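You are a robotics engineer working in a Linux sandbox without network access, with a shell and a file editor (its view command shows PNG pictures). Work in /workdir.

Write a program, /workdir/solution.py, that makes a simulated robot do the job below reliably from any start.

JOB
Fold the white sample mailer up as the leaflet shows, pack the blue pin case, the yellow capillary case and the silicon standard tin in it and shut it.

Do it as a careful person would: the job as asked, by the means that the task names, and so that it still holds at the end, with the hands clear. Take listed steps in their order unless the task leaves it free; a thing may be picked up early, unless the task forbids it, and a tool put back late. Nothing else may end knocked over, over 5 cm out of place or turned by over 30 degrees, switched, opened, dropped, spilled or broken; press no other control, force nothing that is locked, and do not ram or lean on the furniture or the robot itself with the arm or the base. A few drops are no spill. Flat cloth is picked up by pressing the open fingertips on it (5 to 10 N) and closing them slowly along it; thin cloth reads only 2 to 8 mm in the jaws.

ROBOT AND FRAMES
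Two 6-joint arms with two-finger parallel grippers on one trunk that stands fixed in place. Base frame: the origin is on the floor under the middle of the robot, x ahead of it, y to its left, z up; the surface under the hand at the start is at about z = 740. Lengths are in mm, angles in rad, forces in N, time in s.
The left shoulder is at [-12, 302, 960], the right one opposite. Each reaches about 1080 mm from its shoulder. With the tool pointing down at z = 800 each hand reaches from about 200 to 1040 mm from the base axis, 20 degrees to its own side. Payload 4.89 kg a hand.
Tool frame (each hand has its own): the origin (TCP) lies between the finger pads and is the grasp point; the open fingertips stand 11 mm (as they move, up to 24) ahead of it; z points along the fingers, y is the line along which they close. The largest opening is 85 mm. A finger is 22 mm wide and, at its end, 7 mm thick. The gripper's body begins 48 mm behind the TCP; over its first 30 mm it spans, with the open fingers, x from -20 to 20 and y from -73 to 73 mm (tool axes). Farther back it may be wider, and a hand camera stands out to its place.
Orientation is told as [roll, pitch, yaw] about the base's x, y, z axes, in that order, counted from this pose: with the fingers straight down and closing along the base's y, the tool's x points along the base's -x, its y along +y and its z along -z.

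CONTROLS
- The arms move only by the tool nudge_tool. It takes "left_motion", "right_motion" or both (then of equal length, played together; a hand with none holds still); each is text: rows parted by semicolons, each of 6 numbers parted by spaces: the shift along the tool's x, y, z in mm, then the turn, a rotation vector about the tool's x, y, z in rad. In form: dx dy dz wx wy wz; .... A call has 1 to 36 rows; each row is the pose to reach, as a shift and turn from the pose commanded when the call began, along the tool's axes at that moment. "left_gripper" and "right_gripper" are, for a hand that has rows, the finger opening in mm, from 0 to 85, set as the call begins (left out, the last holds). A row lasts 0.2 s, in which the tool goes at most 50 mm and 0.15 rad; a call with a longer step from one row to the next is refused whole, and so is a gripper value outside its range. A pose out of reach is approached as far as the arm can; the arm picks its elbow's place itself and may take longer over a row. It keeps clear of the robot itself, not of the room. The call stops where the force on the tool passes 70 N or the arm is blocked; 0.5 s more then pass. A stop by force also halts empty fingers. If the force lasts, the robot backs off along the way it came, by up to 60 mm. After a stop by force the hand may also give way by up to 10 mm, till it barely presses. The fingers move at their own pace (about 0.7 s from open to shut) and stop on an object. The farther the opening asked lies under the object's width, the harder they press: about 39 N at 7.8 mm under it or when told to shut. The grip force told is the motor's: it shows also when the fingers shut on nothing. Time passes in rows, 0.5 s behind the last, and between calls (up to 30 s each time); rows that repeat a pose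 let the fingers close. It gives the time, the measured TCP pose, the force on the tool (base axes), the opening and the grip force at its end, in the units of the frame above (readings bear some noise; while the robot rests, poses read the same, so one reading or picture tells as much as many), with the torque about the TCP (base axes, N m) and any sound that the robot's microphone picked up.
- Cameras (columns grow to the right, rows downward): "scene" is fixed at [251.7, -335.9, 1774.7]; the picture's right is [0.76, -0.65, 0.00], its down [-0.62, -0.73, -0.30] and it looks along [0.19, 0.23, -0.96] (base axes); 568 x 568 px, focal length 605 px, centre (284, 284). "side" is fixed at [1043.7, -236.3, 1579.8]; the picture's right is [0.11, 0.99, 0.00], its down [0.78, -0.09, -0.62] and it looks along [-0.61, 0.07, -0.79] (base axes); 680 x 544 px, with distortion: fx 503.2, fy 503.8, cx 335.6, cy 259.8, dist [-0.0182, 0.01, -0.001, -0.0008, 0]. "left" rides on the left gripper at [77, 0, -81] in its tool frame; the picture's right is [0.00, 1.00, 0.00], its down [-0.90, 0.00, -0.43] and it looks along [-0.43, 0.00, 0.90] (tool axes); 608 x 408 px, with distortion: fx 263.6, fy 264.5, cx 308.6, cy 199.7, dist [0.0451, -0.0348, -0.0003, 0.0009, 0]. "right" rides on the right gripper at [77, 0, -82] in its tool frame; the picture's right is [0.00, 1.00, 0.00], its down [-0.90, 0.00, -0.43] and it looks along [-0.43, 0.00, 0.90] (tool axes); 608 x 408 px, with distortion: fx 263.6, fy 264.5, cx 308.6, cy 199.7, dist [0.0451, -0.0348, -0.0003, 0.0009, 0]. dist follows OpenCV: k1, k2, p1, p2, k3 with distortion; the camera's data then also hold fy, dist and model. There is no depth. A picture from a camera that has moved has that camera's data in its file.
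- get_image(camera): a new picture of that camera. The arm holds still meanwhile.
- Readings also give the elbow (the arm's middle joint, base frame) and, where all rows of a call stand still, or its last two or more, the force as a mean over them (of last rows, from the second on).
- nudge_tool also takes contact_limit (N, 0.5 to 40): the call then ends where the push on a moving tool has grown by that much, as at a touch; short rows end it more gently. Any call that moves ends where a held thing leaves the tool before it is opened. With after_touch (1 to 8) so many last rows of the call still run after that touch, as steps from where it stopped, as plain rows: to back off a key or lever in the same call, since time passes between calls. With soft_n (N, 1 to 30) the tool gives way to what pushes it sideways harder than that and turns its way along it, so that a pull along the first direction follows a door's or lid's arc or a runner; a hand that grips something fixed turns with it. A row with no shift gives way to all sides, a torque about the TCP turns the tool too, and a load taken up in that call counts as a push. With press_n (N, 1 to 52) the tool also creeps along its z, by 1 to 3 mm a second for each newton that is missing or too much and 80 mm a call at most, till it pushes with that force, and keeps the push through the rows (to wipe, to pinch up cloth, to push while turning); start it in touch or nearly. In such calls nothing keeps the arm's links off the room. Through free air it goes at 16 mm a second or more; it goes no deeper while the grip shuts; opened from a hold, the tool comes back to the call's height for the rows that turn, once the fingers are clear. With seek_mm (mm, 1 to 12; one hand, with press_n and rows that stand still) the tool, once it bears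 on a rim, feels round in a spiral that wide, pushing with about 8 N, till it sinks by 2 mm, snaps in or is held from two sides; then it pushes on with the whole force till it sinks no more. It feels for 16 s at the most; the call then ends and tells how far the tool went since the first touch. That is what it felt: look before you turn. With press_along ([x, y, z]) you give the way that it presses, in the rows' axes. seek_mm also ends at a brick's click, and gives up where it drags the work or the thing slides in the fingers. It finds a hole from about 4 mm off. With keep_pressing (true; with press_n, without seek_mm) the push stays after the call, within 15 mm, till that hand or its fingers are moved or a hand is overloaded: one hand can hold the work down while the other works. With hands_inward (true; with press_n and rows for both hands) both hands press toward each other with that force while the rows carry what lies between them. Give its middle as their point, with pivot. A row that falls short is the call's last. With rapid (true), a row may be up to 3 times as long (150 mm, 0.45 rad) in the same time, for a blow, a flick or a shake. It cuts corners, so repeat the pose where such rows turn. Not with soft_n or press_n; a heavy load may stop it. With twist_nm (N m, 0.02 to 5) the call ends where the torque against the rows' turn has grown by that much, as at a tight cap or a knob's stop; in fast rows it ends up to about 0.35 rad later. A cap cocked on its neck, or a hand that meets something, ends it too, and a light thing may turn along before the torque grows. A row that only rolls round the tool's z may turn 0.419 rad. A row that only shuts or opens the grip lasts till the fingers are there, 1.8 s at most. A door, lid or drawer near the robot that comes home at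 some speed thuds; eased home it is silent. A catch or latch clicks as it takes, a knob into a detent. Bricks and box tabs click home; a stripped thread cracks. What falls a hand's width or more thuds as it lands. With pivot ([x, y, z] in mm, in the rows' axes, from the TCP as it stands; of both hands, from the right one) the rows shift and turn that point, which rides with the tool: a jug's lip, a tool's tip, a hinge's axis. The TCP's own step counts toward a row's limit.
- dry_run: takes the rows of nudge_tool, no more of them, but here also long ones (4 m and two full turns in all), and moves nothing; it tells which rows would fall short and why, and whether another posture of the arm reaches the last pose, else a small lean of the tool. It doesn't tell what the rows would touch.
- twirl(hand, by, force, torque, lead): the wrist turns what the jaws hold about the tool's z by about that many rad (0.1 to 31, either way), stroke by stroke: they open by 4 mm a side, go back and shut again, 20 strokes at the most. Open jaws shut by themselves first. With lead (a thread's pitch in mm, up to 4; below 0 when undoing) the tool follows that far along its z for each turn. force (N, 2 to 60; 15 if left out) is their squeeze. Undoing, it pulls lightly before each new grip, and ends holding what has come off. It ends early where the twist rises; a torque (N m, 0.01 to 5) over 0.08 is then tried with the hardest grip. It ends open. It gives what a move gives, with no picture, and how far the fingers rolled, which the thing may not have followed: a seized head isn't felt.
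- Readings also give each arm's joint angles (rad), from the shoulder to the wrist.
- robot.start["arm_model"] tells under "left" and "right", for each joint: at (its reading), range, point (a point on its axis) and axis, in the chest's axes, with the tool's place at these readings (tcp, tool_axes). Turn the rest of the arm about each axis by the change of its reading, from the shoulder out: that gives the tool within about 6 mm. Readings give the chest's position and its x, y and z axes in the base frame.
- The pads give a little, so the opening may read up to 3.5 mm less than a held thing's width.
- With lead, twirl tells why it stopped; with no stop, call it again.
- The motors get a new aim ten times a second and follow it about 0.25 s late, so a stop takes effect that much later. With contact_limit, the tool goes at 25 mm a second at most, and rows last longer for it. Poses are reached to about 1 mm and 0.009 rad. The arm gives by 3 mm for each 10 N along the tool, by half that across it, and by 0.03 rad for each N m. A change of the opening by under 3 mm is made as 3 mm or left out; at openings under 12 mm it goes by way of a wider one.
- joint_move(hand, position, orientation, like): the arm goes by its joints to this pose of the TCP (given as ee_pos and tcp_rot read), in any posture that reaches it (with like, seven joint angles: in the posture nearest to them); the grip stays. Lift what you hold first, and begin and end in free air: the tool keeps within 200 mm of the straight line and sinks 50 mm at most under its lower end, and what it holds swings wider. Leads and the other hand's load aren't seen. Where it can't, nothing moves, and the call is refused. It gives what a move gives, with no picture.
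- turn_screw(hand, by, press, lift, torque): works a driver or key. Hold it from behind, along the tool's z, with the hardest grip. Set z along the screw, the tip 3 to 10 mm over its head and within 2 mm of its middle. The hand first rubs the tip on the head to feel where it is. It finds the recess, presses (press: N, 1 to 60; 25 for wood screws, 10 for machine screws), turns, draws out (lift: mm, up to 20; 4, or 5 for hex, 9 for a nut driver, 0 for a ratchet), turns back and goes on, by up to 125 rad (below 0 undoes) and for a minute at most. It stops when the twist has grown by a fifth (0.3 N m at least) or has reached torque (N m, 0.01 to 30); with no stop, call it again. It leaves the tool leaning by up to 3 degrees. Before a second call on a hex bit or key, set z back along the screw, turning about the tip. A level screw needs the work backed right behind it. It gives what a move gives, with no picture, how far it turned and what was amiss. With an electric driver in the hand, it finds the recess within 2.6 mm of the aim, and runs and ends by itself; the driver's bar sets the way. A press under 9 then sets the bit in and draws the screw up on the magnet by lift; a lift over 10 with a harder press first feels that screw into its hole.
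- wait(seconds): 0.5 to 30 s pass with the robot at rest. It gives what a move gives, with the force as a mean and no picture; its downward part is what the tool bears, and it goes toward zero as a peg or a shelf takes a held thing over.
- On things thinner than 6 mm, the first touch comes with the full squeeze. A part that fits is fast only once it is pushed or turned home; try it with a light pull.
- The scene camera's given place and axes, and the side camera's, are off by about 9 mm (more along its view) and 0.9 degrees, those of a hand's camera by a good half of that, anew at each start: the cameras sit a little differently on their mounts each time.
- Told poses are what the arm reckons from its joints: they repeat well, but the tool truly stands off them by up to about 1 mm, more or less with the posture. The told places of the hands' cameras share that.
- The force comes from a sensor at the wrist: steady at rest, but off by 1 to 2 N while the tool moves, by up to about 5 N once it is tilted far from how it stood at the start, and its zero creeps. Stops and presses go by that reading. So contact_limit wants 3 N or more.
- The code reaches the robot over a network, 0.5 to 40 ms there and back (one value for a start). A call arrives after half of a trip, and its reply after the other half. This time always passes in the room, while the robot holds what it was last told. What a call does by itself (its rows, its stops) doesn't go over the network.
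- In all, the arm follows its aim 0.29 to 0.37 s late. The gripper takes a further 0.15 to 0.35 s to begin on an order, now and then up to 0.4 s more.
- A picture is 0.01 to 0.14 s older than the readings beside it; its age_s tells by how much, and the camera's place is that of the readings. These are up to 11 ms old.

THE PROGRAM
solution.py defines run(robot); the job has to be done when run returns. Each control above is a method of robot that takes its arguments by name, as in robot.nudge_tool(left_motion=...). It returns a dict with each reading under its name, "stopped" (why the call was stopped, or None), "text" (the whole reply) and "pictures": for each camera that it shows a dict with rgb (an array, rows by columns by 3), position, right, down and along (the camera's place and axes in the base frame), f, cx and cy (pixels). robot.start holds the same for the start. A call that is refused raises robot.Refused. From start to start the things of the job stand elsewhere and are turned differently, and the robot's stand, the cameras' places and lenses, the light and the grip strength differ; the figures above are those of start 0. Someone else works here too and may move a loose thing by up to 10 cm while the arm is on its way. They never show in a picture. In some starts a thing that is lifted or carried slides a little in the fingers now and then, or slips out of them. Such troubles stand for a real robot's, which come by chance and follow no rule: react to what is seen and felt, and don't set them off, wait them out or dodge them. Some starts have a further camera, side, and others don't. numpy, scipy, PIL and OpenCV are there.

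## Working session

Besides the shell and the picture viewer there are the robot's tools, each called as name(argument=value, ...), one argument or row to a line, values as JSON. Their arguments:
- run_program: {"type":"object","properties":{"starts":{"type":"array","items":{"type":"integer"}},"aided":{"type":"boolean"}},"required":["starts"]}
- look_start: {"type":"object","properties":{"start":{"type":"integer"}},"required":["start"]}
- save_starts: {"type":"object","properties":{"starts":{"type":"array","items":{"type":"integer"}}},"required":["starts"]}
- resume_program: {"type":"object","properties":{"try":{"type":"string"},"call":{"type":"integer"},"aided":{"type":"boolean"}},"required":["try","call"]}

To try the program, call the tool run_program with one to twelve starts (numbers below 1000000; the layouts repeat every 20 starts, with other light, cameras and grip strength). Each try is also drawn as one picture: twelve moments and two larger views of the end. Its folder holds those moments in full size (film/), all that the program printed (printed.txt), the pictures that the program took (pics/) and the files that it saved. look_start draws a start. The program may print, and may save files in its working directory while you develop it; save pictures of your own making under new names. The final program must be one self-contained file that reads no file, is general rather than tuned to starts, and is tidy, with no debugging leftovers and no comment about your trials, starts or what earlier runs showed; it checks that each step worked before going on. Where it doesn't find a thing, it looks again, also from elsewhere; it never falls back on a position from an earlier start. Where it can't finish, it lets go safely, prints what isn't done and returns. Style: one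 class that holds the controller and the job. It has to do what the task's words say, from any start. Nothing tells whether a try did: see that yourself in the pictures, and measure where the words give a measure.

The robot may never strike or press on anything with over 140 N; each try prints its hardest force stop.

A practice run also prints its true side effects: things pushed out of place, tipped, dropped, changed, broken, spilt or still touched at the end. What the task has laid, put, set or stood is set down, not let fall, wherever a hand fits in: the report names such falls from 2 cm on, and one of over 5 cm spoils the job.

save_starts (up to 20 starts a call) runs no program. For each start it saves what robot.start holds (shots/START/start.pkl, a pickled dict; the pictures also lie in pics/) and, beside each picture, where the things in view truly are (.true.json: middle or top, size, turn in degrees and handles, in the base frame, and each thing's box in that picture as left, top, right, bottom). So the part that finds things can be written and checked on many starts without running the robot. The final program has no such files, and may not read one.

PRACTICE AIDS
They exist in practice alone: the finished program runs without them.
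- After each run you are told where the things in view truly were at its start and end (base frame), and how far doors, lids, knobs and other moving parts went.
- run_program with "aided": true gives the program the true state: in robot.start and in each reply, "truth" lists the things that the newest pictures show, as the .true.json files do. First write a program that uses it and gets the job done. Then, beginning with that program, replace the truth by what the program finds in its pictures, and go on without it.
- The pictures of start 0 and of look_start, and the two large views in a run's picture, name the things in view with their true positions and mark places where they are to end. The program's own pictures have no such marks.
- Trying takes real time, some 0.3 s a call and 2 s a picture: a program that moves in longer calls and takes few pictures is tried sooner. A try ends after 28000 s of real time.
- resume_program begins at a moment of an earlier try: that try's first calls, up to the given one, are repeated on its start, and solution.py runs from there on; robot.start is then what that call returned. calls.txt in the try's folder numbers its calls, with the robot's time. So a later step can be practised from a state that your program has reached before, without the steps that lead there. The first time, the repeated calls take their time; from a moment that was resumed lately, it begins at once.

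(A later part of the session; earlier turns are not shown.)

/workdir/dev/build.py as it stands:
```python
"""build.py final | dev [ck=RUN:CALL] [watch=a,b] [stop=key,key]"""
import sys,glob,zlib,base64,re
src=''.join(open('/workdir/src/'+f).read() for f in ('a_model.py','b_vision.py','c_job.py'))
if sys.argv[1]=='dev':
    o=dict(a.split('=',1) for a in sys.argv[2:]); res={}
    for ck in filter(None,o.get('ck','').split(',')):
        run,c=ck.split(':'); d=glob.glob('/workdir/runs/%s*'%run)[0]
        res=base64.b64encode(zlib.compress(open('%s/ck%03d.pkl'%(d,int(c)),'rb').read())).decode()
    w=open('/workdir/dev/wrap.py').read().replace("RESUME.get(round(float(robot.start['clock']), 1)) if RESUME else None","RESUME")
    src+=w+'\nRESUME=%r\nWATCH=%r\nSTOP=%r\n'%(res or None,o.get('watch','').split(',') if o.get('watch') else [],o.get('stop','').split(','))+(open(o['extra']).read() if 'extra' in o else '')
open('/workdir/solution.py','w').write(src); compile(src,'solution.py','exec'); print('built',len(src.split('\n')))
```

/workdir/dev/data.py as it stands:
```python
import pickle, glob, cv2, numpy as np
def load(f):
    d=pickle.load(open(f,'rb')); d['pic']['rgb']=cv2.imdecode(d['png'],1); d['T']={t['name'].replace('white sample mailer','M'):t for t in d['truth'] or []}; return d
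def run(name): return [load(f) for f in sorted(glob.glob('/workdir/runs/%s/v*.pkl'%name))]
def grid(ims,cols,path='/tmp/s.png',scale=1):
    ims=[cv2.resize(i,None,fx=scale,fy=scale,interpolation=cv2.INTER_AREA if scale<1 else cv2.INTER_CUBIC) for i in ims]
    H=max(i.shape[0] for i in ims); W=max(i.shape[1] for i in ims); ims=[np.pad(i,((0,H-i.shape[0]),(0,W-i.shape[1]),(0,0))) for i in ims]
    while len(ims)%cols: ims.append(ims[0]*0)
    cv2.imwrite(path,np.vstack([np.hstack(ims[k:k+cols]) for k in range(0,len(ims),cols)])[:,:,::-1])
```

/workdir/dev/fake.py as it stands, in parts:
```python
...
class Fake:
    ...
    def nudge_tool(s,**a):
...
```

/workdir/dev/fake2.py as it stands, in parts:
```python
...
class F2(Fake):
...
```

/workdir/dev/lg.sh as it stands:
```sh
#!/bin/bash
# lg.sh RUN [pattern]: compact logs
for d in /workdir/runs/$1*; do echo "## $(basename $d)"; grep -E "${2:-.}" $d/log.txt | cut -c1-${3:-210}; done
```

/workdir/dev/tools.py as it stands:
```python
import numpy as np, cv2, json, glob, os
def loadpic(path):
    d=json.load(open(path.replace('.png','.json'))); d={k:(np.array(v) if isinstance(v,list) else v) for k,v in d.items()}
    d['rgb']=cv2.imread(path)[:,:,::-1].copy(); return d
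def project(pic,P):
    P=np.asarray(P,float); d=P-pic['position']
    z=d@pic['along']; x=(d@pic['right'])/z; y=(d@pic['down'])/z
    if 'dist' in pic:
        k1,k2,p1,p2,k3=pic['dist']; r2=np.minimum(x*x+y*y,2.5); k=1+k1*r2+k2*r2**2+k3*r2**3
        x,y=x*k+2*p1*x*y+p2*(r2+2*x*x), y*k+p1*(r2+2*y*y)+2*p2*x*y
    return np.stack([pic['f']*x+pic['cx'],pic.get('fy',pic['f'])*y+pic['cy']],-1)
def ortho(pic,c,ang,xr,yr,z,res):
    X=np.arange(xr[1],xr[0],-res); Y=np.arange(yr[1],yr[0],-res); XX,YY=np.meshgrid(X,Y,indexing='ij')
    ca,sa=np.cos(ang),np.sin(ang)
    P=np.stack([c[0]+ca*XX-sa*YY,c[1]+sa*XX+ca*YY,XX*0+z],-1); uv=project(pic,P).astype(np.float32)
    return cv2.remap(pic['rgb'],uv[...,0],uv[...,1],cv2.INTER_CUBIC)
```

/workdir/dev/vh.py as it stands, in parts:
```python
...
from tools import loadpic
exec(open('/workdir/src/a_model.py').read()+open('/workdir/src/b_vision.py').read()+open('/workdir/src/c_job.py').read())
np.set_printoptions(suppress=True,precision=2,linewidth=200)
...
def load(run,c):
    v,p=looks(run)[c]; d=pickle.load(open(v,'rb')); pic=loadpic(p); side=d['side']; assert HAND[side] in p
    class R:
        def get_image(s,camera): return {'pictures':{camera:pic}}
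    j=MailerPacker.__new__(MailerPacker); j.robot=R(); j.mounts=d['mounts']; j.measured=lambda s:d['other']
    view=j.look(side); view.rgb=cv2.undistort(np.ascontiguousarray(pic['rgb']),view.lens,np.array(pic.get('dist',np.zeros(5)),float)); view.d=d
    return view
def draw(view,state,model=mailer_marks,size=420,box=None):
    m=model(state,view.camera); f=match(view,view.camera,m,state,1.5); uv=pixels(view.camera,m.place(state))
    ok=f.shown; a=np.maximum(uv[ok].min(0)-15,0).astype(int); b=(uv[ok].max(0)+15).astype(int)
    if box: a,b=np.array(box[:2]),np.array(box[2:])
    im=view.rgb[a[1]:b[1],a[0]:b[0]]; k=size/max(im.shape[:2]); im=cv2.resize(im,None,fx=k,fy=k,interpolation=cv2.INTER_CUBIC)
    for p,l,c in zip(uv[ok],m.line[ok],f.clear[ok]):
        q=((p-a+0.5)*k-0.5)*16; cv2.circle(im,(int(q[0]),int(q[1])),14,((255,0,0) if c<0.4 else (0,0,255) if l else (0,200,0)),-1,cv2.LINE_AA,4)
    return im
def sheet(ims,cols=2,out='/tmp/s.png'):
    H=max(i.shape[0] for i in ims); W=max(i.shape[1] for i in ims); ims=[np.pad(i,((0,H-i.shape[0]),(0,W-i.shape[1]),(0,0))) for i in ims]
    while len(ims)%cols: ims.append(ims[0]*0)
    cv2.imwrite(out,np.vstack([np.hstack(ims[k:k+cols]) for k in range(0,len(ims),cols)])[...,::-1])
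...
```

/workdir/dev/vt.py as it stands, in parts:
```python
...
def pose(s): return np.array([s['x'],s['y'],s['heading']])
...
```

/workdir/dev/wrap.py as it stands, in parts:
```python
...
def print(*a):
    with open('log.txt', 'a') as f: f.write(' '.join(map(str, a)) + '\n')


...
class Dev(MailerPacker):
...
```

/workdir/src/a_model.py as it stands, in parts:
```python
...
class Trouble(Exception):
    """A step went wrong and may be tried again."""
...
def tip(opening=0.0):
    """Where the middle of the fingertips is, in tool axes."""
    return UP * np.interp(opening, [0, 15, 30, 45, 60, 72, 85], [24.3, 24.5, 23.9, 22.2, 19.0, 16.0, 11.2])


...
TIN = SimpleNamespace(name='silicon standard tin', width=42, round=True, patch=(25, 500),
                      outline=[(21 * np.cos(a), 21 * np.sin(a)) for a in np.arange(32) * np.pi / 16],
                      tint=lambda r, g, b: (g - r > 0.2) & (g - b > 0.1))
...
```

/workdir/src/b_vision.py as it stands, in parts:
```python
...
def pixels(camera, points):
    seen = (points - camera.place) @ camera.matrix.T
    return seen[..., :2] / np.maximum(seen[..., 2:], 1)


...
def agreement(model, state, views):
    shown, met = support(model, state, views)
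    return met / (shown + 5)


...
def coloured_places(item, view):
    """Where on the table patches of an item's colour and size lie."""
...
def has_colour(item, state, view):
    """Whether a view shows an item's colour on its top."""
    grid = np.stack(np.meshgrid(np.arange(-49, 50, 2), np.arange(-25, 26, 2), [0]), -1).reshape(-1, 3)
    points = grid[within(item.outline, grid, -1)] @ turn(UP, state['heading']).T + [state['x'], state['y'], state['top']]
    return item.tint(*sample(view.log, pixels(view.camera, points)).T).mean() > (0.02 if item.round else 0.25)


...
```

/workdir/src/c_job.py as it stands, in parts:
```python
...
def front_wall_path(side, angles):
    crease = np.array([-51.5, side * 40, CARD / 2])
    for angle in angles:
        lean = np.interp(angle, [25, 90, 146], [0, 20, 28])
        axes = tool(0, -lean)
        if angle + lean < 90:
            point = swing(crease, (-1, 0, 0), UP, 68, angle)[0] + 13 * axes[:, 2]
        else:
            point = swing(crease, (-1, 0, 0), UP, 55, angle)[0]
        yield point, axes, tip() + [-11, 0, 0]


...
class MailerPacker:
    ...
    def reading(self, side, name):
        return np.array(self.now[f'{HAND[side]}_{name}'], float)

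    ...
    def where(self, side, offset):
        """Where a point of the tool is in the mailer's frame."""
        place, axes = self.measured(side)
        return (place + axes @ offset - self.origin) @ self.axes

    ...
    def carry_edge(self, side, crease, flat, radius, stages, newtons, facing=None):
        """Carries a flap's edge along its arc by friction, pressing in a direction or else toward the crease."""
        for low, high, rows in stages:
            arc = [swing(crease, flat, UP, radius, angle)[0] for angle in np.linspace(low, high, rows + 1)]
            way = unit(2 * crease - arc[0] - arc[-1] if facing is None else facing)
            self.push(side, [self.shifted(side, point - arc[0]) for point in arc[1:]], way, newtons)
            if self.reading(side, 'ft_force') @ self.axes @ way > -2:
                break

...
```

View /tmp/s.png

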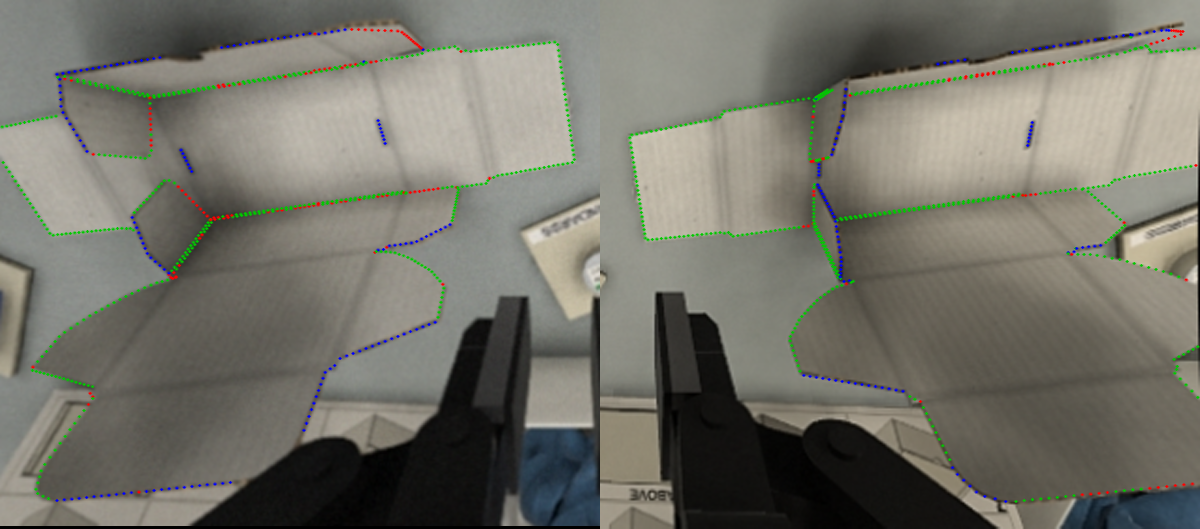

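```bash
cd /workdir && cat dev/fake2.py | head -40; timeout 550 python3 dev/fake2.py 2>&1 | cut -c1-220 | tail -22
```

```text
import sys; sys.path.insert(0,'/workdir/dev')
from fake import *
src=''.join(open('/workdir/src/'+f).read() for f in ('a_model.py','b_vision.py','c_job.py'))
class F2(Fake):
    def reply(s,stopped=None):
        r=super().reply(stopped and 'as much as was asked')
        for h in s.arm: r[h+'_ft_force']=[0,0,40]; r[h+'_grasp_force']=20; r[h+'_grip_width']=s.w[h]+(3 if s.w[h]==6 else 5 if s.w[h] in (37,45,25) and s.stage.startswith('pack') else 0)
        return r
def check(n):
    g={}; exec(src,g); f=F2(n); T=f.T; notes=[]; g['print']=lambda *a:notes.append(a[0])
    def item(it,views):
        t=T[it.name]; return dict(x=t['centre'][0],y=t['centre'][1],top=764.,heading=t['yaw'])
    g['find_item']=item
    def room(P):
        P=np.c_[P,np.full(len(P),745.)]; d=[]
        for p in P[::3]: d.append(min(f.obst(p[None]).values()))
        return np.array(d)
    class J(g['MailerPacker']):
        def look(s,side): return None
        def survey(s):
            f.stage='survey'; s.park(1,-1); s.state.update(x=f.c[0],y=f.c[1],heading=np.degrees(f.a))
            G=np.array([100.,-600])+8*np.moveaxis(np.mgrid[:90,:150],0,-1); R=np.array([[min(f.obst(np.array([[*p,745.]])).values()) for p in r] for r in G])
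            s.room_at=lambda P:R[tuple(np.moveaxis(np.clip(np.round((P-[100,-600])/8).astype(int),0,np.array(R.shape)-1),-1,0))]
        def glance(s,*a): pass
        def observe(s,c=()): s.park(1,-1)
        def is_packed(s,it): super().is_packed(it); return True
        def slide(s): st=f.stage; f.stage='slide'; notes.append('slide%s'%s.place.astype(int)); super().slide(); f.stage=st
        def achieve(s,act,done,c):
            f.stage=act.__name__ if hasattr(act,'__name__') else '%s %s'%(act.func.__name__,str(getattr(act.args[0],'name',act.args[0]))[:4]); super().achieve(act,done,c)
    J(f).run()
    return '%d(%.0f %.0f %.0f) t=%.0f %s '%(n,*f.c,np.degrees(f.a),f.t,' '.join(x for x in notes if not x.startswith('The mailer is')))+' | '.join('%s %s %.0f %s@%.0f'%(k[0].replace('fold_',''),k[1],*v) for k,v in f.worst.items() if v[0]<LIM[k[1]] and not (k[0].startswith('pack') and k[1] in ('dispatch','standard')))
if __name__=='__main__':
    from multiprocessing import Pool
    with Pool(2) as p:
        for r in p.imap(check,eval(sys.argv[1]) if len(sys.argv)>1 else range(20)): print(r,flush=True)
0(463 -155 -32) t=541 slide[440   0   0] front_wall hands 3 @36
1(427 -56 11) t=538 slide[440   0   0] back_wall stand 4 r@70
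2(476 -45 16) t=541 slide[420   0   0] back_wall stand -6 r@71
3(375 -70 1) t=537 slide[440   0   0] 
4(388 11 -8) t=535 slide[440  10   0] front_wall hands 3 @33 | pack blue joint 6 r2@386
5(476 -92 0) t=538 slide[440   0   0] front_wall hands 3 @34
6(375 -4 4) t=539 slide[410  50  -4] 
7(360 -43 14) t=537 slide[400 -40   8] back_wall stand 7 r@71 | ears 1 joint 10 l2@179
8(379 -33 -7) t=536 slide[420  70   0] front_wall hands 3 @33 | pack yell joint 10 r2@415
9(478 29 7) t=536 slide[440   0   0] 
10(415 96 17) t=538 slide[440  40   0] back_wall stand 10 r@72
11(372 21 4) t=538 slide[440   0   0] pack blue joint 7 r2@387
12(466 17 0) t=539 slide[450  50   4] front_wall hands 3 @33
13(406 83 -50) t=539 slide[420 -10  -8] back_wall laundry  4 l@80 | ears -1 joint 9 r2@144 | ears 1 laundry  5 l@170
14(479 -8 2) t=537 slide[420  70   0] 
15(376 8 32) t=538 slide[420  50   0] pack blue stand 9 r@387
16(403 65 18) t=538 slide[410 -30   0] back_wall stand -10 r@72
17(441 76 -23) t=535 slide[460  20   0] front_wall hands 3 @33
18(441 -66 -29) t=540 slide[440   0   0] front_wall hands 3 @35
19(366 82 -27) t=535 slide[460  70   8] front_wall hands 3 @33
```

```bash
cd /workdir && python3 - <<'EOF'
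p='src/c_job.py'; s=open(p).read()
s=s.replace("[25, 90, 146], [0, 20, 28]","[25, 70, 146], [0, 20, 28]")
s=s.replace("""@ way > -2:
                break""","""@ way > -2:
                raise Trouble("the flap's edge slipped off the fingertip")""")
open(p,'w').write(s)
p='dev/fake2.py'; s=open(p).read()
s=s.replace("r[h+'_ft_force']=[0,0,40];","r[h+'_ft_force']=-40*getattr(s,'way',-np.eye(3)[2]);")
s=s.replace("class F2(Fake):\n","class F2(Fake):\n    def nudge_tool(s,**a):\n        if 'press_along' in a: s.way=s.pose['left' if 'left_motion' in a else 'right'][1]@np.array(a['press_along'])\n        return super().nudge_tool(**a)\n")
open(p,'w').write(s)
EOF
cat dev/smoke.py; timeout 550 python3 dev/fake2.py "[0,2,13,16,19,7]" 2>&1 | cut -c1-220 | tail -22; python3 dev/build.py dev
```

```text
import sys,os; sys.path.insert(0,'/workdir/dev')
from fake2 import F2, np
from data import run as loadrun
os.makedirs('/tmp/smoke',exist_ok=True); os.chdir('/tmp/smoke'); os.system('rm -f log.txt')
g={}; exec(open('/workdir/solution.py').read(),g); D=loadrun('036_start12')
class R(F2):
    k=0
    def get_image(s,camera):
        d=D[s.k] if s.k<10 else D[0 if camera=='left' else 1]; s.k+=1
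        if s.k==11:
            real=g['fit']; g['fit']=lambda m,st,*a:(real(m,st,a[0],a[1],(2,)),st)[1]; g['agreement']=lambda *a:0.9; sh=g['shapes']; g['shapes']=lambda c:[{}] if sh(c) else None
            g['_find_item' if '_find_item' in g else 'find_item']=item
        return {'pictures':{camera:d['pic']}}
f=R(12); f.stage='pack'
def item(it,views):
    if len(views)==1 and f.w['left']==15==f.w['right']: J=g.get('JOB'); st=J.state if J else dict(x=450,y=30); return dict(x=st['x']+5,y=st['y'],top=758.,heading=90. if it.width==30 else 0.)
    t=f.T[it.name]; return dict(x=t['centre'][0],y=t['centre'][1],top=764.,heading=t['yaw'])
g['run'](f)
if os.path.exists('log.txt'): os.system("grep -cE '^==' log.txt; grep -vE '^(  |==)' log.txt | tail -20; grep place log.txt")
0(463 -155 -32) t=578 slide[440   0   0] front_wall hands 3 @36
2(476 -45 16) t=578 slide[420   0   0] back_wall stand 14 r@62
13(406 83 -50) t=577 slide[420 -10  -8] back_wall laundry  4 l@92 | ears -1 joint 9 r2@156 | ears 1 laundry  5 l@182
16(403 65 18) t=576 slide[410 -30   0] back_wall stand 13 r@63
19(366 82 -27) t=571 slide[460  70   8] front_wall hands 3 @33
7(360 -43 14) t=574 slide[400 -40   8] ears 1 joint 10 l2@192
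built 1287
```

run_program(
  starts=[13,0],
  aided=true,
)

```text
start 13: the program ran to its end; ended at 791 s after 420 calls; force stops 1, the hardest at 70 N; side effects: none; picture: runs/041_start13/film.png
truly, at the start (base frame, mm): white sample mailer middle [406.0, 83.0, 741.0], turned -140.0 degrees; blue pin case middle [484.0, -327.0, 756.0], turned 114.0 degrees; white sample mailer inside top [409.0, 80.0, 743.0], turned -140.0 degrees; yellow capillary case middle [557.0, -295.0, 756.0], turned 114.0 degrees; silicon standard tin middle [498.0, 331.0, 756.0], turned -151.0 degrees; dispatch board middle [525.0, -309.0, 744.0], turned 114.0 degrees; blue lab t-shirt middle [777.0, 339.0, 788.0], its own corners (two of the hem, then the upper outer ends) [[769.0, 433.0, 748.0], [796.0, 328.0, 746.0], [648.0, 418.0, 756.0], [837.0, 408.0, 745.0]], the middle of its top edge [745.0, 228.0, 748.0], 12% lying open; white sample mailer left inner wall middle [557.0, 209.0, 741.0], turned to -0.0 degrees (shut 90.0, open 0.0); laundry basket middle [755.0, 330.0, 785.0], turned -180.0 degrees; mailer leaflet middle [773.0, -28.0, 873.0], turned -95.0 degrees; lint-free cloth middle [617.0, -598.0, 851.0], its own corners [[712.0, -662.0, 851.0], [681.0, -508.0, 852.0], [526.0, -536.0, 853.0], [557.0, -690.0, 851.0]], 100% lying open; white sample mailer left wall top middle [529.0, 185.0, 741.0], turned to -0.0 degrees (shut 90.0, open 0.0); sponge middle [810.0, -600.0, 866.0]; standards board middle [494.0, 340.0, 744.0], turned -151.0 degrees; white sample mailer left outer wall middle [500.0, 161.0, 741.0], turned to -0.0 degrees (shut 90.0, open 0.0); white sample mailer tuck flap middle [566.0, -109.0, 741.0], turned to -0.0 degrees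 (shut 90.0, open 0.0)
truly, at the end (base frame, mm): white sample mailer middle [417.0, -15.0, 742.0], turned -98.0 degrees; blue pin case middle [484.0, -327.0, 756.0], turned 114.0 degrees; white sample mailer inside top [421.0, -15.0, 743.0], turned -98.0 degrees; yellow capillary case middle [557.0, -295.0, 756.0], turned 114.0 degrees; silicon standard tin middle [444.0, 26.0, 751.0], turned -151.0 degrees; white sample mailer right lid wing middle [475.0, -126.0, 855.0], turned to -1.2 degrees (shut 90.0, open 0.0); white sample mailer left lid wing middle [503.0, 76.0, 855.0], turned to -0.1 degrees (shut 90.0, open 0.0); white sample mailer tuck flap middle [521.0, -29.0, 928.0], turned to -1.5 degrees (shut 90.0, open 0.0); white sample mailer right wall top middle [405.0, -99.0, 809.0], turned to 93.8 degrees (shut 90.0, open 0.0); white sample mailer left wall top middle [429.0, 70.0, 809.0], turned to 94.8 degrees (shut 90.0, open 0.0); white sample mailer lid middle [489.0, -25.0, 855.0], turned to -22.7 degrees (shut 90.0, open 0.0); white sample mailer right outer wall middle [405.0, -102.0, 776.0], turned to 89.6 degrees (shut 90.0, open 0.0); white sample mailer left front ear middle [400.0, 74.0, 774.0], turned to 89.5 degrees (shut 90.0, open 0.0); white sample mailer right inner wall middle [406.0, -95.0, 776.0], turned to 85.6 degrees (shut 90.0, open 0.0); white sample mailer left outer wall middle [429.0, 73.0, 776.0], turned to 89.6 degrees (shut 90.0, open 0.0); white sample mailer right back ear middle [434.0, -103.0, 774.0], turned to 89.4 degrees (shut 90.0, open 0.0)
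truly, parts that move: white sample mailer left inner wall turns from 90 (shut) to 0 (open) degrees: -0 at the start, -0 to 95.8 on the way, 84.6 at the end; white sample mailer left wall top turns from 90 (shut) to 0 (open) degrees: -0 at the start, -0.5 to 100.5 on the way, 94.8 at the end; white sample mailer left outer wall turns from 90 (shut) to 0 (open) degrees: -0 at the start, -0.1 to 90.4 on the way, 89.6 at the end; white sample mailer tuck flap turns from 90 (shut) to 0 (open) degrees: -0 at the start, -4.2 to 2.1 on the way, -1.5 at the end; white sample mailer left front ear turns from 90 (shut) to 0 (open) degrees: -0 at the start, -13.6 to 165.7 on the way, 89.5 at the end; white sample mailer front wall turns from 90 (shut) to 0 (open) degrees: 0 at the start, 0 to 141.6 on the way, 89.3 at the end; white sample mailer right lid wing turns from 90 (shut) to 0 (open) degrees: 0 at the start, -1.2 to 1.4 on the way, -1.2 at the end; white sample mailer right back ear turns from 90 (shut) to 0 (open) degrees: 0 at the start, -17.8 to 153.9 on the way, 89.4 at the end

start 0: the program ran to its end; ended at 20 s after 12 calls; force stops 1, the hardest at 106 N; side effects: none; picture: runs/041_start0/film.png
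truly, at the start (base frame, mm): white sample mailer middle [463.0, -155.0, 741.0], turned -122.0 degrees; blue pin case middle [404.0, -446.0, 756.0], turned 47.0 degrees; white sample mailer inside top [466.0, -157.0, 743.0], turned -122.0 degrees; yellow capillary case middle [462.0, -501.0, 756.0], turned 47.0 degrees; silicon standard tin middle [561.0, 222.0, 756.0], turned -110.0 degrees; lint-free cloth middle [667.0, -698.0, 851.0], its own corners [[762.0, -762.0, 851.0], [731.0, -608.0, 852.0], [576.0, -636.0, 853.0], [607.0, -790.0, 851.0]], 100% lying open; white sample mailer left wall top middle [548.0, -20.0, 741.0], turned to -0.0 degrees (shut 90.0, open 0.0); white sample mailer left outer wall middle [528.0, -51.0, 741.0], turned to -0.0 degrees (shut 90.0, open 0.0); white sample mailer left inner wall middle [568.0, 11.0, 741.0], turned to -0.0 degrees (shut 90.0, open 0.0); white sample mailer left back ear middle [591.0, -109.0, 741.0], turned to 0.0 degrees (shut 90.0, open 0.0); white sample mailer left front ear middle [449.0, -19.0, 741.0], turned to -0.0 degrees (shut 90.0, open 0.0); dispatch board middle [436.0, -477.0, 744.0], turned 47.0 degrees; white sample mailer left lid wing middle [660.0, -159.0, 741.0], turned to 0.0 degrees (shut 90.0, open 0.0); white sample mailer back wall middle [535.0, -201.0, 741.0], turned to -0.0 degrees (shut 90.0, open 0.0); white sample mailer front wall middle [391.0, -109.0, 741.0], turned to 0.0 degrees (shut 90.0, open 0.0); mailer leaflet middle [821.0, -136.0, 873.0], turned -87.0 degrees
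truly, at the end (base frame, mm): white sample mailer middle [463.0, -155.0, 741.0], turned -122.0 degrees; blue pin case middle [404.0, -446.0, 756.0], turned 47.0 degrees; white sample mailer inside top [466.0, -157.0, 743.0], turned -122.0 degrees; yellow capillary case middle [462.0, -501.0, 756.0], turned 47.0 degrees; silicon standard tin middle [561.0, 222.0, 756.0], turned -110.0 degrees; white sample mailer back wall middle [535.0, -201.0, 741.0], turned to -0.0 degrees (shut 90.0, open 0.0); white sample mailer left outer wall middle [528.0, -51.0, 741.0], turned to -0.0 degrees (shut 90.0, open 0.0); white sample mailer left back ear middle [591.0, -109.0, 741.0], turned to 0.0 degrees (shut 90.0, open 0.0); white sample mailer front wall middle [391.0, -109.0, 741.0], turned to 0.0 degrees (shut 90.0, open 0.0); white sample mailer left front ear middle [449.0, -19.0, 741.0], turned to -0.0 degrees (shut 90.0, open 0.0); white sample mailer left wall top middle [548.0, -20.0, 741.0], turned to -0.0 degrees (shut 90.0, open 0.0); white sample mailer left inner wall middle [568.0, 11.0, 741.0], turned to -0.0 degrees (shut 90.0, open 0.0); white sample mailer right outer wall middle [397.0, -258.0, 741.0], turned to -0.0 degrees (shut 90.0, open 0.0); white sample mailer lid middle [606.0, -246.0, 741.0], turned to -0.0 degrees (shut 90.0, open 0.0); white sample mailer right back ear middle [476.0, -291.0, 741.0], turned to 0.0 degrees (shut 90.0, open 0.0); white sample mailer right wall top middle [377.0, -290.0, 741.0], turned to -0.0 degrees (shut 90.0, open 0.0)
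truly, parts that move: white sample mailer left wall top turns from 90 (shut) to 0 (open) degrees: -0 at the start, -0 to -0 on the way, -0 at the end; white sample mailer left outer wall turns from 90 (shut) to 0 (open) degrees: -0 at the start, -0 to -0 on the way, -0 at the end; white sample mailer left inner wall turns from 90 (shut) to 0 (open) degrees: -0 at the start, -0 to -0 on the way, -0 at the end; white sample mailer left back ear turns from 90 (shut) to 0 (open) degrees: 0 at the start, 0 to 0 on the way, 0 at the end; white sample mailer left front ear turns from 90 (shut) to 0 (open) degrees: -0 at the start, -0 to -0 on the way, -0 at the end; white sample mailer left lid wing turns from 90 (shut) to 0 (open) degrees: 0 at the start, 0 to 0 on the way, 0 at the end; white sample mailer back wall turns from 90 (shut) to 0 (open) degrees: -0 at the start, -0 to -0 on the way, -0 at the end; white sample mailer front wall turns from 90 (shut) to 0 (open) degrees: 0 at the start, 0 to 0 on the way, 0 at the end
```

```bash
cd /workdir && cat runs/041_start0/log.txt | cut -c1-250; dev/lg.sh 041_start13 . 190 | grep -vE "press_down|meet_edge|^  gl.* a0\.[6-9]"
```

```text
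     > c10 left hand out of reach, approached as far as the arm can: row 6 (row 6: the arm would meet the other arm; short by 6.0 mm and 0.07 rad)
     survey l c10 F [33. -8.  6.] tip [ 25.  17. 259.] w85 
Not done (the left hand did not get to its place): find the mailer; fold the long walls up; fold the ears in; lock the side walls; pack the tin and the two cases; fold the lid's wings and tuck; shut the lid.
     > c11 left hand out of reach, approached as far as the arm can: row 1 (row 1: the arm would meet the other arm; short by 17.0 mm and 0.0 rad)
     withdraw l c11 F [33. -8.  7.] tip [ 25.  17. 259.] w85 
     > c12 stopped in row 3 (left hand): the force on the tool passed its limit at 106 N (the readings are from after the stop) (hand on the other arm); the commanded pose is now the measured one
END c12 t20
## 041_start13
  OBS c21 t37 a0.86 405 84 -50
  mounts [-0.4  0.1  0.2  0.4 -0.4  0.1  0.2] [-1.1 -3.8  5.3  0.5 -0.  -0.2  0.3]
== fold_front_wall c21 t37
  OBS c47 t94 a0.80 405 85 -50 Fro=83
== fold_back_wall c47 t94
     > c65 stopped in row 4 (left hand): the held thing left the tool; the commanded pose is now the measured one
     fold_back_wall r c74 F [ 6. -4. 13.] tip [ 18. -30.  36.] w0 
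     > c78 stopped in row 4 (left hand): the held thing left the tool; the commanded pose is now the measured one
  OBS c82 t174 a0.74 408 85 -48 Fro=83 Bac=85
  place [410. -20.  -8.]
== slide c82 t174
  OBS c92 t197 a0.75 406 -20 -8 Fro=82 Bac=76 rbEar=-6 rfEar=-0
== fold_ears -1 c92 t197
     > c109 stopped in row 4 (left hand): the held thing left the tool; the commanded pose is now the measured one
  OBS c113 t243 a0.72 408 -19 -8 Fro=69 Bac=75 rbEar=86 rfEar=81
== fold_ears 1 c113 t243
     > c130 stopped in row 4 (right hand): the held thing left the tool; the commanded pose is now the measured one
  OBS c134 t290 a0.75 411 -22 -9 Fro=68 Bac=74 lbEar=84 lfEar=80 rbEar=86 rfEar=77
== set_long_walls c134 t290
  OBS c145 t314 a0.78 411 -22 -9 Fro=83 Bac=85 lbEar=84 lfEar=81 rbEar=86 rfEar=77
== fold_side_wall -1 c145 t314
Trying again: the flap's edge slipped off the fingertip.
  OBS c162 t348 a0.77 412 -22 -8 Fro=83 Bac=84 lbEar=84 lfEar=81 rbEar=86 rfEar=77 rWal=0
== fold_side_wall -1 c162 t348
  glr c181 t394 a0.55 416 -22 -8 rWal=33
  glr c186 t401 a0.48 415(411) -21 -8(-6)
     > c196 heard: click
     roll_liner r c196 F [-1. 12. 11.] tip [  1. -99.  16.] w36 
     press_ridge r c200 F [-4. -0. 16.] tip [  0. -84.  70.] w0 
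  OBS c205 t442 a0.77 410 -21 -6 Fro=88 Bac=89 lbEar=85 lfEar=83 rbEar=87 rfEar=91 rWal=89
== fold_side_wall 1 c205 t442
     > c215 stopped in row 5 (right hand): the force on the tool passed its limit at 70 N (the readings are from after the stop); the commanded pose is now the measured one
Trying again: stopped in row 5 (right hand): the force on the tool passed its limit at 70 N (the readings are from after the stop); the commanded pose is now the measured one.
  OBS c220 t472 a0.77 411 -21 -7 Fro=88 Bac=89 lbEar=84 lfEar=82 lWal=0
== fold_side_wall 1 c220 t472
  glr c241 t518 a0.58 413 -23 -8
     hold_wall r c244 F [-5. -3. 25.] tip [ -5. -84.  12.] w9 
     crease_ridge l c248 F [-2.  1. 15.] tip [ 1. 70. 66.] w0 
     > c255 heard: click
     roll_liner l c255 F [ -3. -12.  12.] tip [  0. 101.  17.] w35 
     press_ridge l c259 F [-4. -1. 16.] tip [ 0. 84. 70.] w0 
  OBS c265 t568 a0.73 415 -17 -8 Fro=89 Bac=89 lbEar=105 lfEar=105(89) lWal=89
== open_lid c265 t568
     > c275 stopped in row 4 (right hand): the held thing left the tool; the commanded pose is now the measured one
  OBS c279 t597 a0.71 416 -16 -8 Fro=88 Bac=89 Lid=-24
== pack silicon standard tin c279 t597
  item silico c282 t603 [494.2 329.8 769.3   0. ] a0.83 ([498.0, 331.0, 756.0], -151.0, 0)
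  item silico c284 t606 [496.2 333.  765.9   0. ] a0.78 ([498.0, 331.0, 756.0], -151.0, 0)
  item silico c286 t607 [496.1 333.3 765.4   0. ] a0.72 ([498.0, 331.0, 756.0], -151.0, 0)
     pick_up l c287 F [-0. -0.  1.] tip [ 30. 357.  18.] w62 
     pack l c293 F [-0. -0.  1.] tip [19. 10.  9.] w42 
  OBS c302 t636 a0.70 416 -13(-15) -8 Fro=89 Bac=89 Lid=-24
  item silico c304 t642 None None ([444.0, 26.0, 751.0], -151.0, 0)
  item silico c307 t647 None None ([444.0, 26.0, 751.0], -151.0, 0)
== pack silicon standard tin c308 t649
  item silico c311 t651 None None ([444.0, 26.0, 751.0], -151.0, 0)
  item silico c314 t653 None None ([444.0, 26.0, 751.0], -151.0, 0)
  item silico c317 t655 None None ([444.0, 26.0, 751.0], -151.0, 0)
  item silico c320 t658 [440.8  30.5 769.3   0. ] a0.79 ([444.0, 26.0, 751.0], -151.0, 0)
  item silico c322 t661 None None ([444.0, 26.0, 751.0], -151.0, 0)
Trying again: the silicon standard tin is not where it was.
  OBS c326 t665 a0.72 416 -13(-15) -8 Fro=89 Bac=89 Lid=-24
  item silico c328 t671 None None ([444.0, 26.0, 751.0], -151.0, 0)
  item silico c331 t676 None None ([444.0, 26.0, 751.0], -151.0, 0)
== pack silicon standard tin c332 t678
  item silico c335 t680 None None ([444.0, 26.0, 751.0], -151.0, 0)
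  item silico c338 t682 None None ([444.0, 26.0, 751.0], -151.0, 0)
  item silico c341 t684 [439.1  19.1 764.1   0. ] a0.73 ([444.0, 26.0, 751.0], -151.0, 0)
  item silico c343 t688 None None ([444.0, 26.0, 751.0], -151.0, 0)
Trying again: the silicon standard tin is not where it was.
  OBS c347 t692 a0.70 416 -13(-15) -8 Fro=89 Bac=90 Lid=-24
  item silico c349 t698 None None ([444.0, 26.0, 751.0], -151.0, 0)
  item silico c352 t703 None None ([444.0, 26.0, 751.0], -151.0, 0)
== pack silicon standard tin c353 t706
  item silico c356 t707 None None ([444.0, 26.0, 751.0], -151.0, 0)
  item silico c359 t709 None None ([444.0, 26.0, 751.0], -151.0, 0)
  item silico c362 t712 None None ([444.0, 26.0, 751.0], -151.0, 0)
  item silico c365 t715 [440.9  30.2 768.6   0. ] a0.78 ([444.0, 26.0, 751.0], -151.0, 0)
  item silico c367 t717 None None ([444.0, 26.0, 751.0], -151.0, 0)
Trying again: the silicon standard tin is not where it was.
  OBS c371 t721 a0.71 416 -13(-15) -8 Fro=89 Bac=90 Lid=-24
  item silico c373 t727 None None ([444.0, 26.0, 751.0], -151.0, 0)
  item silico c376 t732 None None ([444.0, 26.0, 751.0], -151.0, 0)
== pack silicon standard tin c377 t735
  item silico c380 t736 None None ([444.0, 26.0, 751.0], -151.0, 0)
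  item silico c383 t738 None None ([444.0, 26.0, 751.0], -151.0, 0)
  item silico c386 t741 [439.6  19.4 763.9   0. ] a0.71 ([444.0, 26.0, 751.0], -151.0, 0)
  item silico c388 t745 None None ([444.0, 26.0, 751.0], -151.0, 0)
Trying again: the silicon standard tin is not where it was.
  OBS c392 t749 a0.70 416 -13(-15) -8 Fro=89 Bac=90 Lid=-24
  item silico c394 t755 None None ([444.0, 26.0, 751.0], -151.0, 0)
  item silico c397 t760 None None ([444.0, 26.0, 751.0], -151.0, 0)
== pack silicon standard tin c398 t763
  item silico c401 t764 None None ([444.0, 26.0, 751.0], -151.0, 0)
  item silico c404 t766 None None ([444.0, 26.0, 751.0], -151.0, 0)
  item silico c407 t768 [439.7  20.  763.4   0. ] a0.69 ([444.0, 26.0, 751.0], -151.0, 0)
  item silico c409 t772 None None ([444.0, 26.0, 751.0], -151.0, 0)
Trying again: the silicon standard tin is not where it was.
  OBS c413 t776 a0.71 416 -13(-15) -8 Fro=89 Bac=90 Lid=-24
  item silico c415 t782 None None ([444.0, 26.0, 751.0], -151.0, 0)
  item silico c418 t787 None None ([444.0, 26.0, 751.0], -151.0, 0)
Not done (it did not work in six attempts): pack the tin and the two cases; fold the lid's wings and tuck; shut the lid.
END c420 t791
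```

View /workdir/runs/041_start0/film.png

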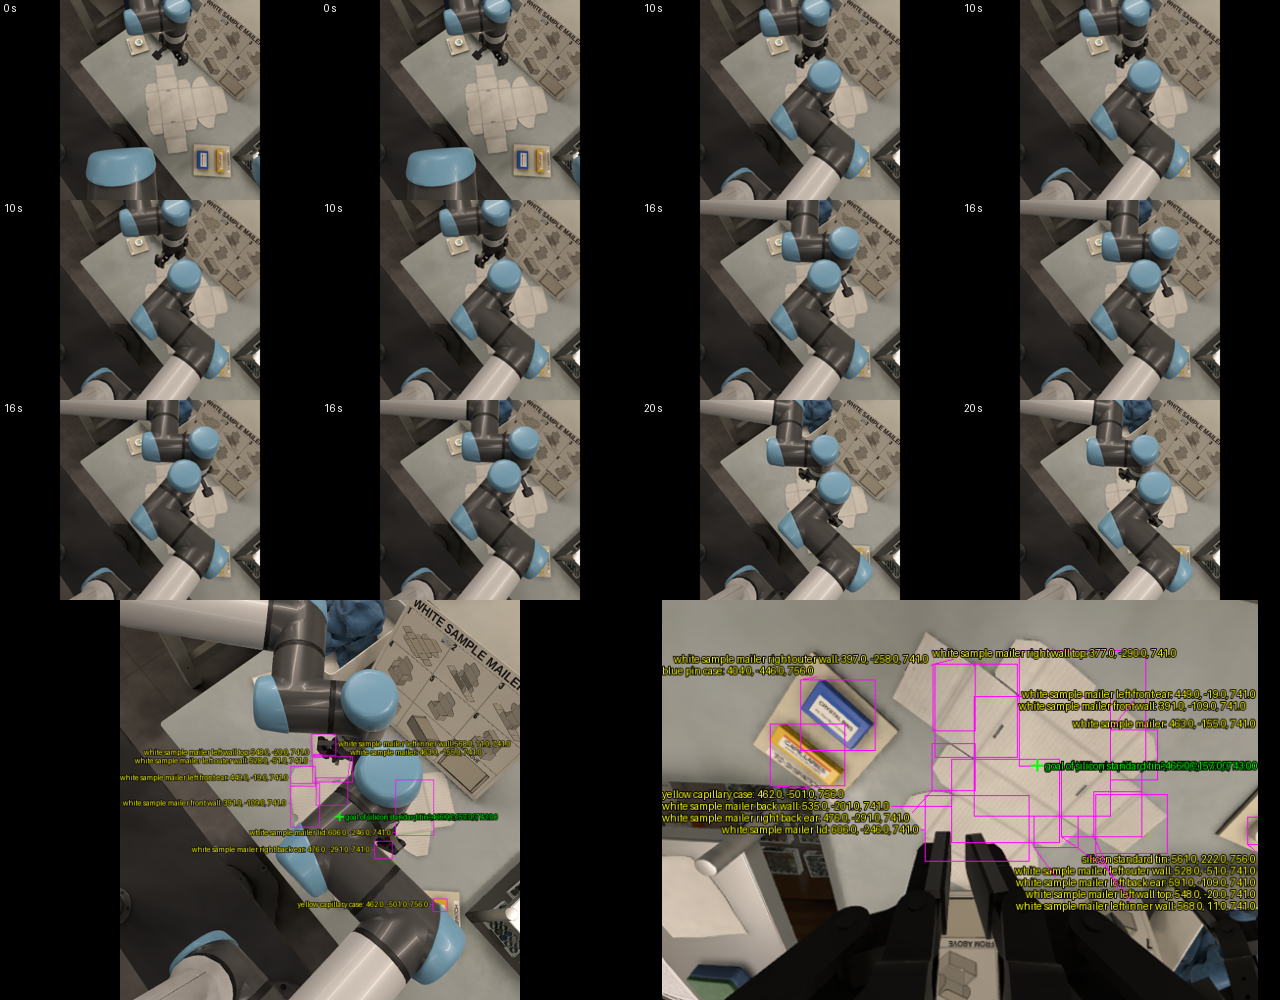

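```bash
cd /workdir && cat > /tmp/a.py <<'EOF'
exec(open('/workdir/dev/vh.py').read())
R='041_start13'
V=[load(R,c) for c in (304,307,186,302)]
t=dict(x=444.,y=26.,top=759.,heading=0.)
ims=[]
for v in V[:2]:
    uv=pixels(v.camera,np.array([444,26,759.])).astype(int); ims.append(draw(v,t,partial(item_marks,TIN),size=420,box=(max(uv[0]-120,0),max(uv[1]-100,0),uv[0]+120,uv[1]+100)))
    print(list(coloured_places(TIN,v)),agreement(partial(item_marks,TIN),t,[v]),has_colour(TIN,t,v),v.shown[uv[1],uv[0]])
ims.append(draw(V[2],V[2].d['state'],size=420)); ims.append(draw(V[3],V[3].d['state'],size=420))
sheet(ims)
EOF
python3 /tmp/a.py; sed -n 205,216p runs/041_start13/calls.txt | tr '\n' ';'
```

```text
[(np.float64(444.5099797512639), np.float64(19.069711377159326))] 0.3741355007143732 True 1.0
[(np.float64(444.8135863809748), np.float64(18.12321062657678))] 0.24089646140903453 True 1.0
205 442.1 s get_image;206 451.8 s nudge_tool;207 451.8 s get_image;208 453.9 s nudge_tool;209 455.9 s nudge_tool;210 457.6 s nudge_tool;211 457.6 s get_image;212 459.7 s nudge_tool;213 461.2 s nudge_tool;214 462.9 s nudge_tool;215 464.3 s nudge_tool;216 467.0 s nudge_tool;
```

View /tmp/s.png

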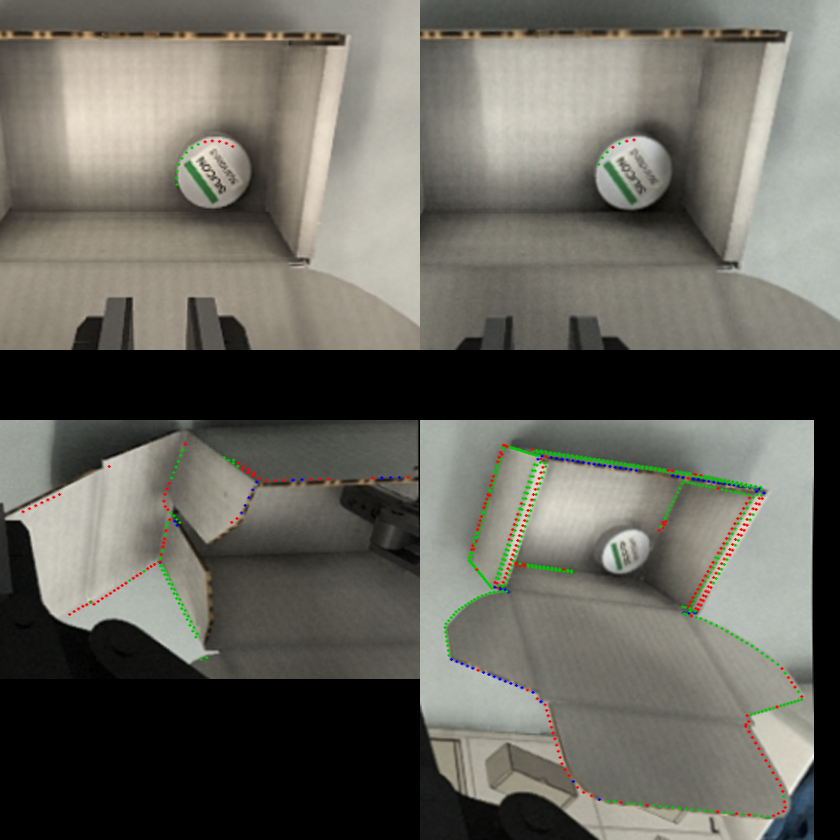

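```bash
cd /workdir && cat > /tmp/x.py <<'EOF'
_drive=Dev.drive
def drive(self,paths,*a,**k):
    try: return _drive(self,paths,*a,**k)
    finally: print('   c%d t%.1f'%(self.robot.calls,self.robot.clock),list(paths),k.get('press_n',''),'L',self.reading(1,'ft_force'),'R',self.reading(-1,'ft_force'),'Rtip',self.where(-1,tip(85)),'Rw',self.reading(-1,'grip_width'),'Rtq',self.reading(-1,'ft_torque'))
Dev.drive=drive
_ach=Dev.withdraw
def wd(self): raise SystemExit
Dev.withdraw=wd
Dev.crease_ridge=lambda s,side: wd(s)
Dev.let_go=lambda s,side: wd(s)
EOF
git -C /workdir status >/dev/null 2>&1; python3 dev/build.py dev ck=041_start13:205 extra=/tmp/x.py
```

```text
built 1297
```

resume_program(
  try="041_start13",
  call=205,
  aided=true,
)

```text
start 13: the program ran to its end; ended at 477 s after 17 calls; force stops 0; side effects: mailer is still touched; picture: runs/042_start13/film.png
truly, at the start (base frame, mm): white sample mailer middle [406.0, 83.0, 741.0], turned -140.0 degrees; blue pin case middle [484.0, -327.0, 756.0], turned 114.0 degrees; white sample mailer inside top [409.0, 80.0, 743.0], turned -140.0 degrees; yellow capillary case middle [557.0, -295.0, 756.0], turned 114.0 degrees; silicon standard tin middle [498.0, 331.0, 756.0], turned -151.0 degrees; dispatch board middle [525.0, -309.0, 744.0], turned 114.0 degrees; blue lab t-shirt middle [777.0, 339.0, 788.0], its own corners (two of the hem, then the upper outer ends) [[769.0, 433.0, 748.0], [796.0, 328.0, 746.0], [648.0, 418.0, 756.0], [837.0, 408.0, 745.0]], the middle of its top edge [745.0, 228.0, 748.0], 12% lying open; white sample mailer left inner wall middle [557.0, 209.0, 741.0], turned to -0.0 degrees (shut 90.0, open 0.0); laundry basket middle [755.0, 330.0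, 785.0], turned -180.0 degrees; mailer leaflet middle [773.0, -28.0, 873.0], turned -95.0 degrees; lint-free cloth middle [617.0, -598.0, 851.0], its own corners [[712.0, -662.0, 851.0], [681.0, -508.0, 852.0], [526.0, -536.0, 853.0], [557.0, -690.0, 851.0]], 100% lying open; white sample mailer left wall top middle [529.0, 185.0, 741.0], turned to -0.0 degrees (shut 90.0, open 0.0); sponge middle [810.0, -600.0, 866.0]; standards board middle [494.0, 340.0, 744.0], turned -151.0 degrees; white sample mailer left outer wall middle [500.0, 161.0, 741.0], turned to -0.0 degrees (shut 90.0, open 0.0); white sample mailer tuck flap middle [566.0, -109.0, 741.0], turned to -0.0 degrees (shut 90.0, open 0.0)
truly, at the end (base frame, mm): white sample mailer middle [414.0, -22.0, 741.0], turned -97.0 degrees; blue pin case middle [484.0, -327.0, 756.0], turned 114.0 degrees; white sample mailer inside top [418.0, -23.0, 743.0], turned -97.0 degrees; yellow capillary case middle [557.0, -295.0, 756.0], turned 114.0 degrees; silicon standard tin middle [498.0, 331.0, 756.0], turned -151.0 degrees; white sample mailer front wall middle [362.0, -15.0, 775.0], turned to 88.4 degrees (shut 90.0, open 0.0); white sample mailer back wall middle [466.0, -29.0, 776.0], turned to 88.5 degrees (shut 90.0, open 0.0); white sample mailer right inner wall middle [403.0, -103.0, 776.0], turned to 85.2 degrees (shut 90.0, open 0.0); white sample mailer left front ear middle [395.0, 67.0, 775.0], turned to 87.2 degrees (shut 90.0, open 0.0); white sample mailer right front ear middle [373.0, -103.0, 775.0], turned to 89.4 degrees (shut 90.0, open 0.0); white sample mailer right outer wall middle [402.0, -110.0, 776.0], turned to 89.6 degrees (shut 90.0, open 0.0); white sample mailer left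 back ear middle [455.0, 61.0, 775.0], turned to 83.8 degrees (shut 90.0, open 0.0); white sample mailer right back ear middle [432.0, -110.0, 775.0], turned to 89.4 degrees (shut 90.0, open 0.0); white sample mailer right wall top middle [403.0, -107.0, 809.0], turned to 94.2 degrees (shut 90.0, open 0.0); white sample mailer left outer wall middle [429.0, 95.0, 759.0], turned to 30.5 degrees (shut 90.0, open 0.0); white sample mailer lid middle [468.0, -29.0, 859.0], turned to 0.0 degrees (shut 90.0, open 0.0)
truly, parts that move: white sample mailer left inner wall turns from 90 (shut) to 0 (open) degrees: -0 at the start, -0 to 6.1 on the way, 1.1 at the end; white sample mailer left wall top turns from 90 (shut) to 0 (open) degrees: -0 at the start, -0.5 to 7.3 on the way, 1 at the end; white sample mailer left outer wall turns from 90 (shut) to 0 (open) degrees: -0 at the start, -0.1 to 69.2 on the way, 30.5 at the end; white sample mailer tuck flap turns from 90 (shut) to 0 (open) degrees: -0 at the start, -0.5 to 2.1 on the way, 1.1 at the end; white sample mailer left front ear turns from 90 (shut) to 0 (open) degrees: -0 at the start, -13.6 to 165.7 on the way, 87.2 at the end; white sample mailer front wall turns from 90 (shut) to 0 (open) degrees: 0 at the start, 0 to 141.6 on the way, 88.4 at the end; white sample mailer right lid wing turns from 90 (shut) to 0 (open) degrees: 0 at the start, 0 to 1.4 on the way, 1.3 at the end; white sample mailer right back ear turns from 90 (shut) to 0 (open) degrees: 0 at the start, -17.8 to 153.9 on the way, 89.4 at the end
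```

```bash
cd /workdir && dev/lg.sh 042 . 220
```

```text
## 042_start13
== fold_side_wall 1 c205 t442
   c206 t444.4 [-1]  L [ 0.3 -0.7  0.1] R [-0.2  0.1  0.9] Rtip [ -9.2  -0.  170.1] Rw 85.1 Rtq [ 0. -0. -0.]
  glr c207 t444 a0.66 411 -21 -6
   c208 t446.4 [-1]  L [ 0.4 -0.5  0. ] R [-0.4  0.3  0.7] Rtip [-6.9 -0.5 13.7] Rw 85.1 Rtq [-0. -0. -0.]
     press_down r c209 F [-8. -4. 40.] tip [-7.  0.  3.] w86 
   c209 t448.5 [-1] 40 L [ 0.4 -0.5 -0.1] R [-8.1 -3.4 39.7] Rtip [-6.7  0.5  2.7] Rw 86.0 Rtq [-0.3  0.5  0. ]
   c210 t450.2 [1]  L [ 0.3 -0.1  0.6] R [-8.1 -3.4 39.6] Rtip [-6.6  0.5  2.7] Rw 86.0 Rtq [-0.3  0.5  0. ]
  gll c211 t450 a0.75 411 -20(-22) -6
   c212 t452.2 [1]  L [-0.3  0.7  0.1] R [-7.8 -2.7 39.6] Rtip [-6.5 -0.2  2.7] Rw 86.0 Rtq [-0.4  0.5  0. ]
   c213 t453.7 [1]  L [0.  0.4 0. ] R [-7.  -3.3 39.2] Rtip [-6.5 -0.1  2.7] Rw 86.0 Rtq [-0.3  0.5  0. ]
     meet_edge l c214 F [-1.  1.  0.] tip [-59. 216.   0.] w0 
   c214 t455.4 [1] 4 L [-0.6  0.6  0.4] R [-7.5 -3.  39.5] Rtip [-6.4 -0.1  2.7] Rw 86.0 Rtq [-0.4  0.5  0. ]
     meet_edge l c215 F [-5.  0.  1.] tip [-54. 217.   0.] w0 
   c215 t458.5 [1] 6.5 L [-5.3  0.8  0.9] R [-5.  -2.1 38.7] Rtip [-5.6  0.1  2.7] Rw 86.0 Rtq [-0.4  0.5 -0.2]
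   c216 t461.2 [1] 6.5 L [-4.8  2.5 -0.1] R [-3.8 -0.6 38.3] Rtip [-4.7  0.   2.7] Rw 86.0 Rtq [-0.4  0.4 -0.5]
   c217 t464.3 [1] 6.5 L [-5.7  1.7 -1.5] R [-2.7 -0.9 38.2] Rtip [-4.2 -0.1  2.7] Rw 86.0 Rtq [-0.4  0.4 -0.6]
   c218 t467.8 [1] 6.5 L [-6.8  2.8  0.5] R [-1.8 -0.9 37.6] Rtip [-4.  -0.   2.6] Rw 86.0 Rtq [-0.4  0.4 -0.7]
   c219 t471.6 [1] 6.5 L [-5.2  2.5  1.8] R [-2.3 -1.4 40.3] Rtip [-3.9 -0.   2.5] Rw 86.0 Rtq [-0.4  0.4 -0.7]
   c220 t474.3 [1] 6.5 L [-5.1  0.5 -0.2] R [-2.2 -1.3 40.2] Rtip [-3.8 -0.   2.5] Rw 86.0 Rtq [-0.4  0.4 -0.6]
   c221 t476.0 [1]  L [ 0.4  0.3 -0.3] R [-2.4 -1.  40.5] Rtip [-3.8 -0.   2.5] Rw 86.0 Rtq [-0.4  0.4 -0.6]
   c222 t477.3 [1]  L [-0.1  0.4  0.1] R [-2.2 -1.3 40.5] Rtip [-3.8 -0.   2.5] Rw 86.0 Rtq [-0.4  0.4 -0.6]
END c222 t477
```

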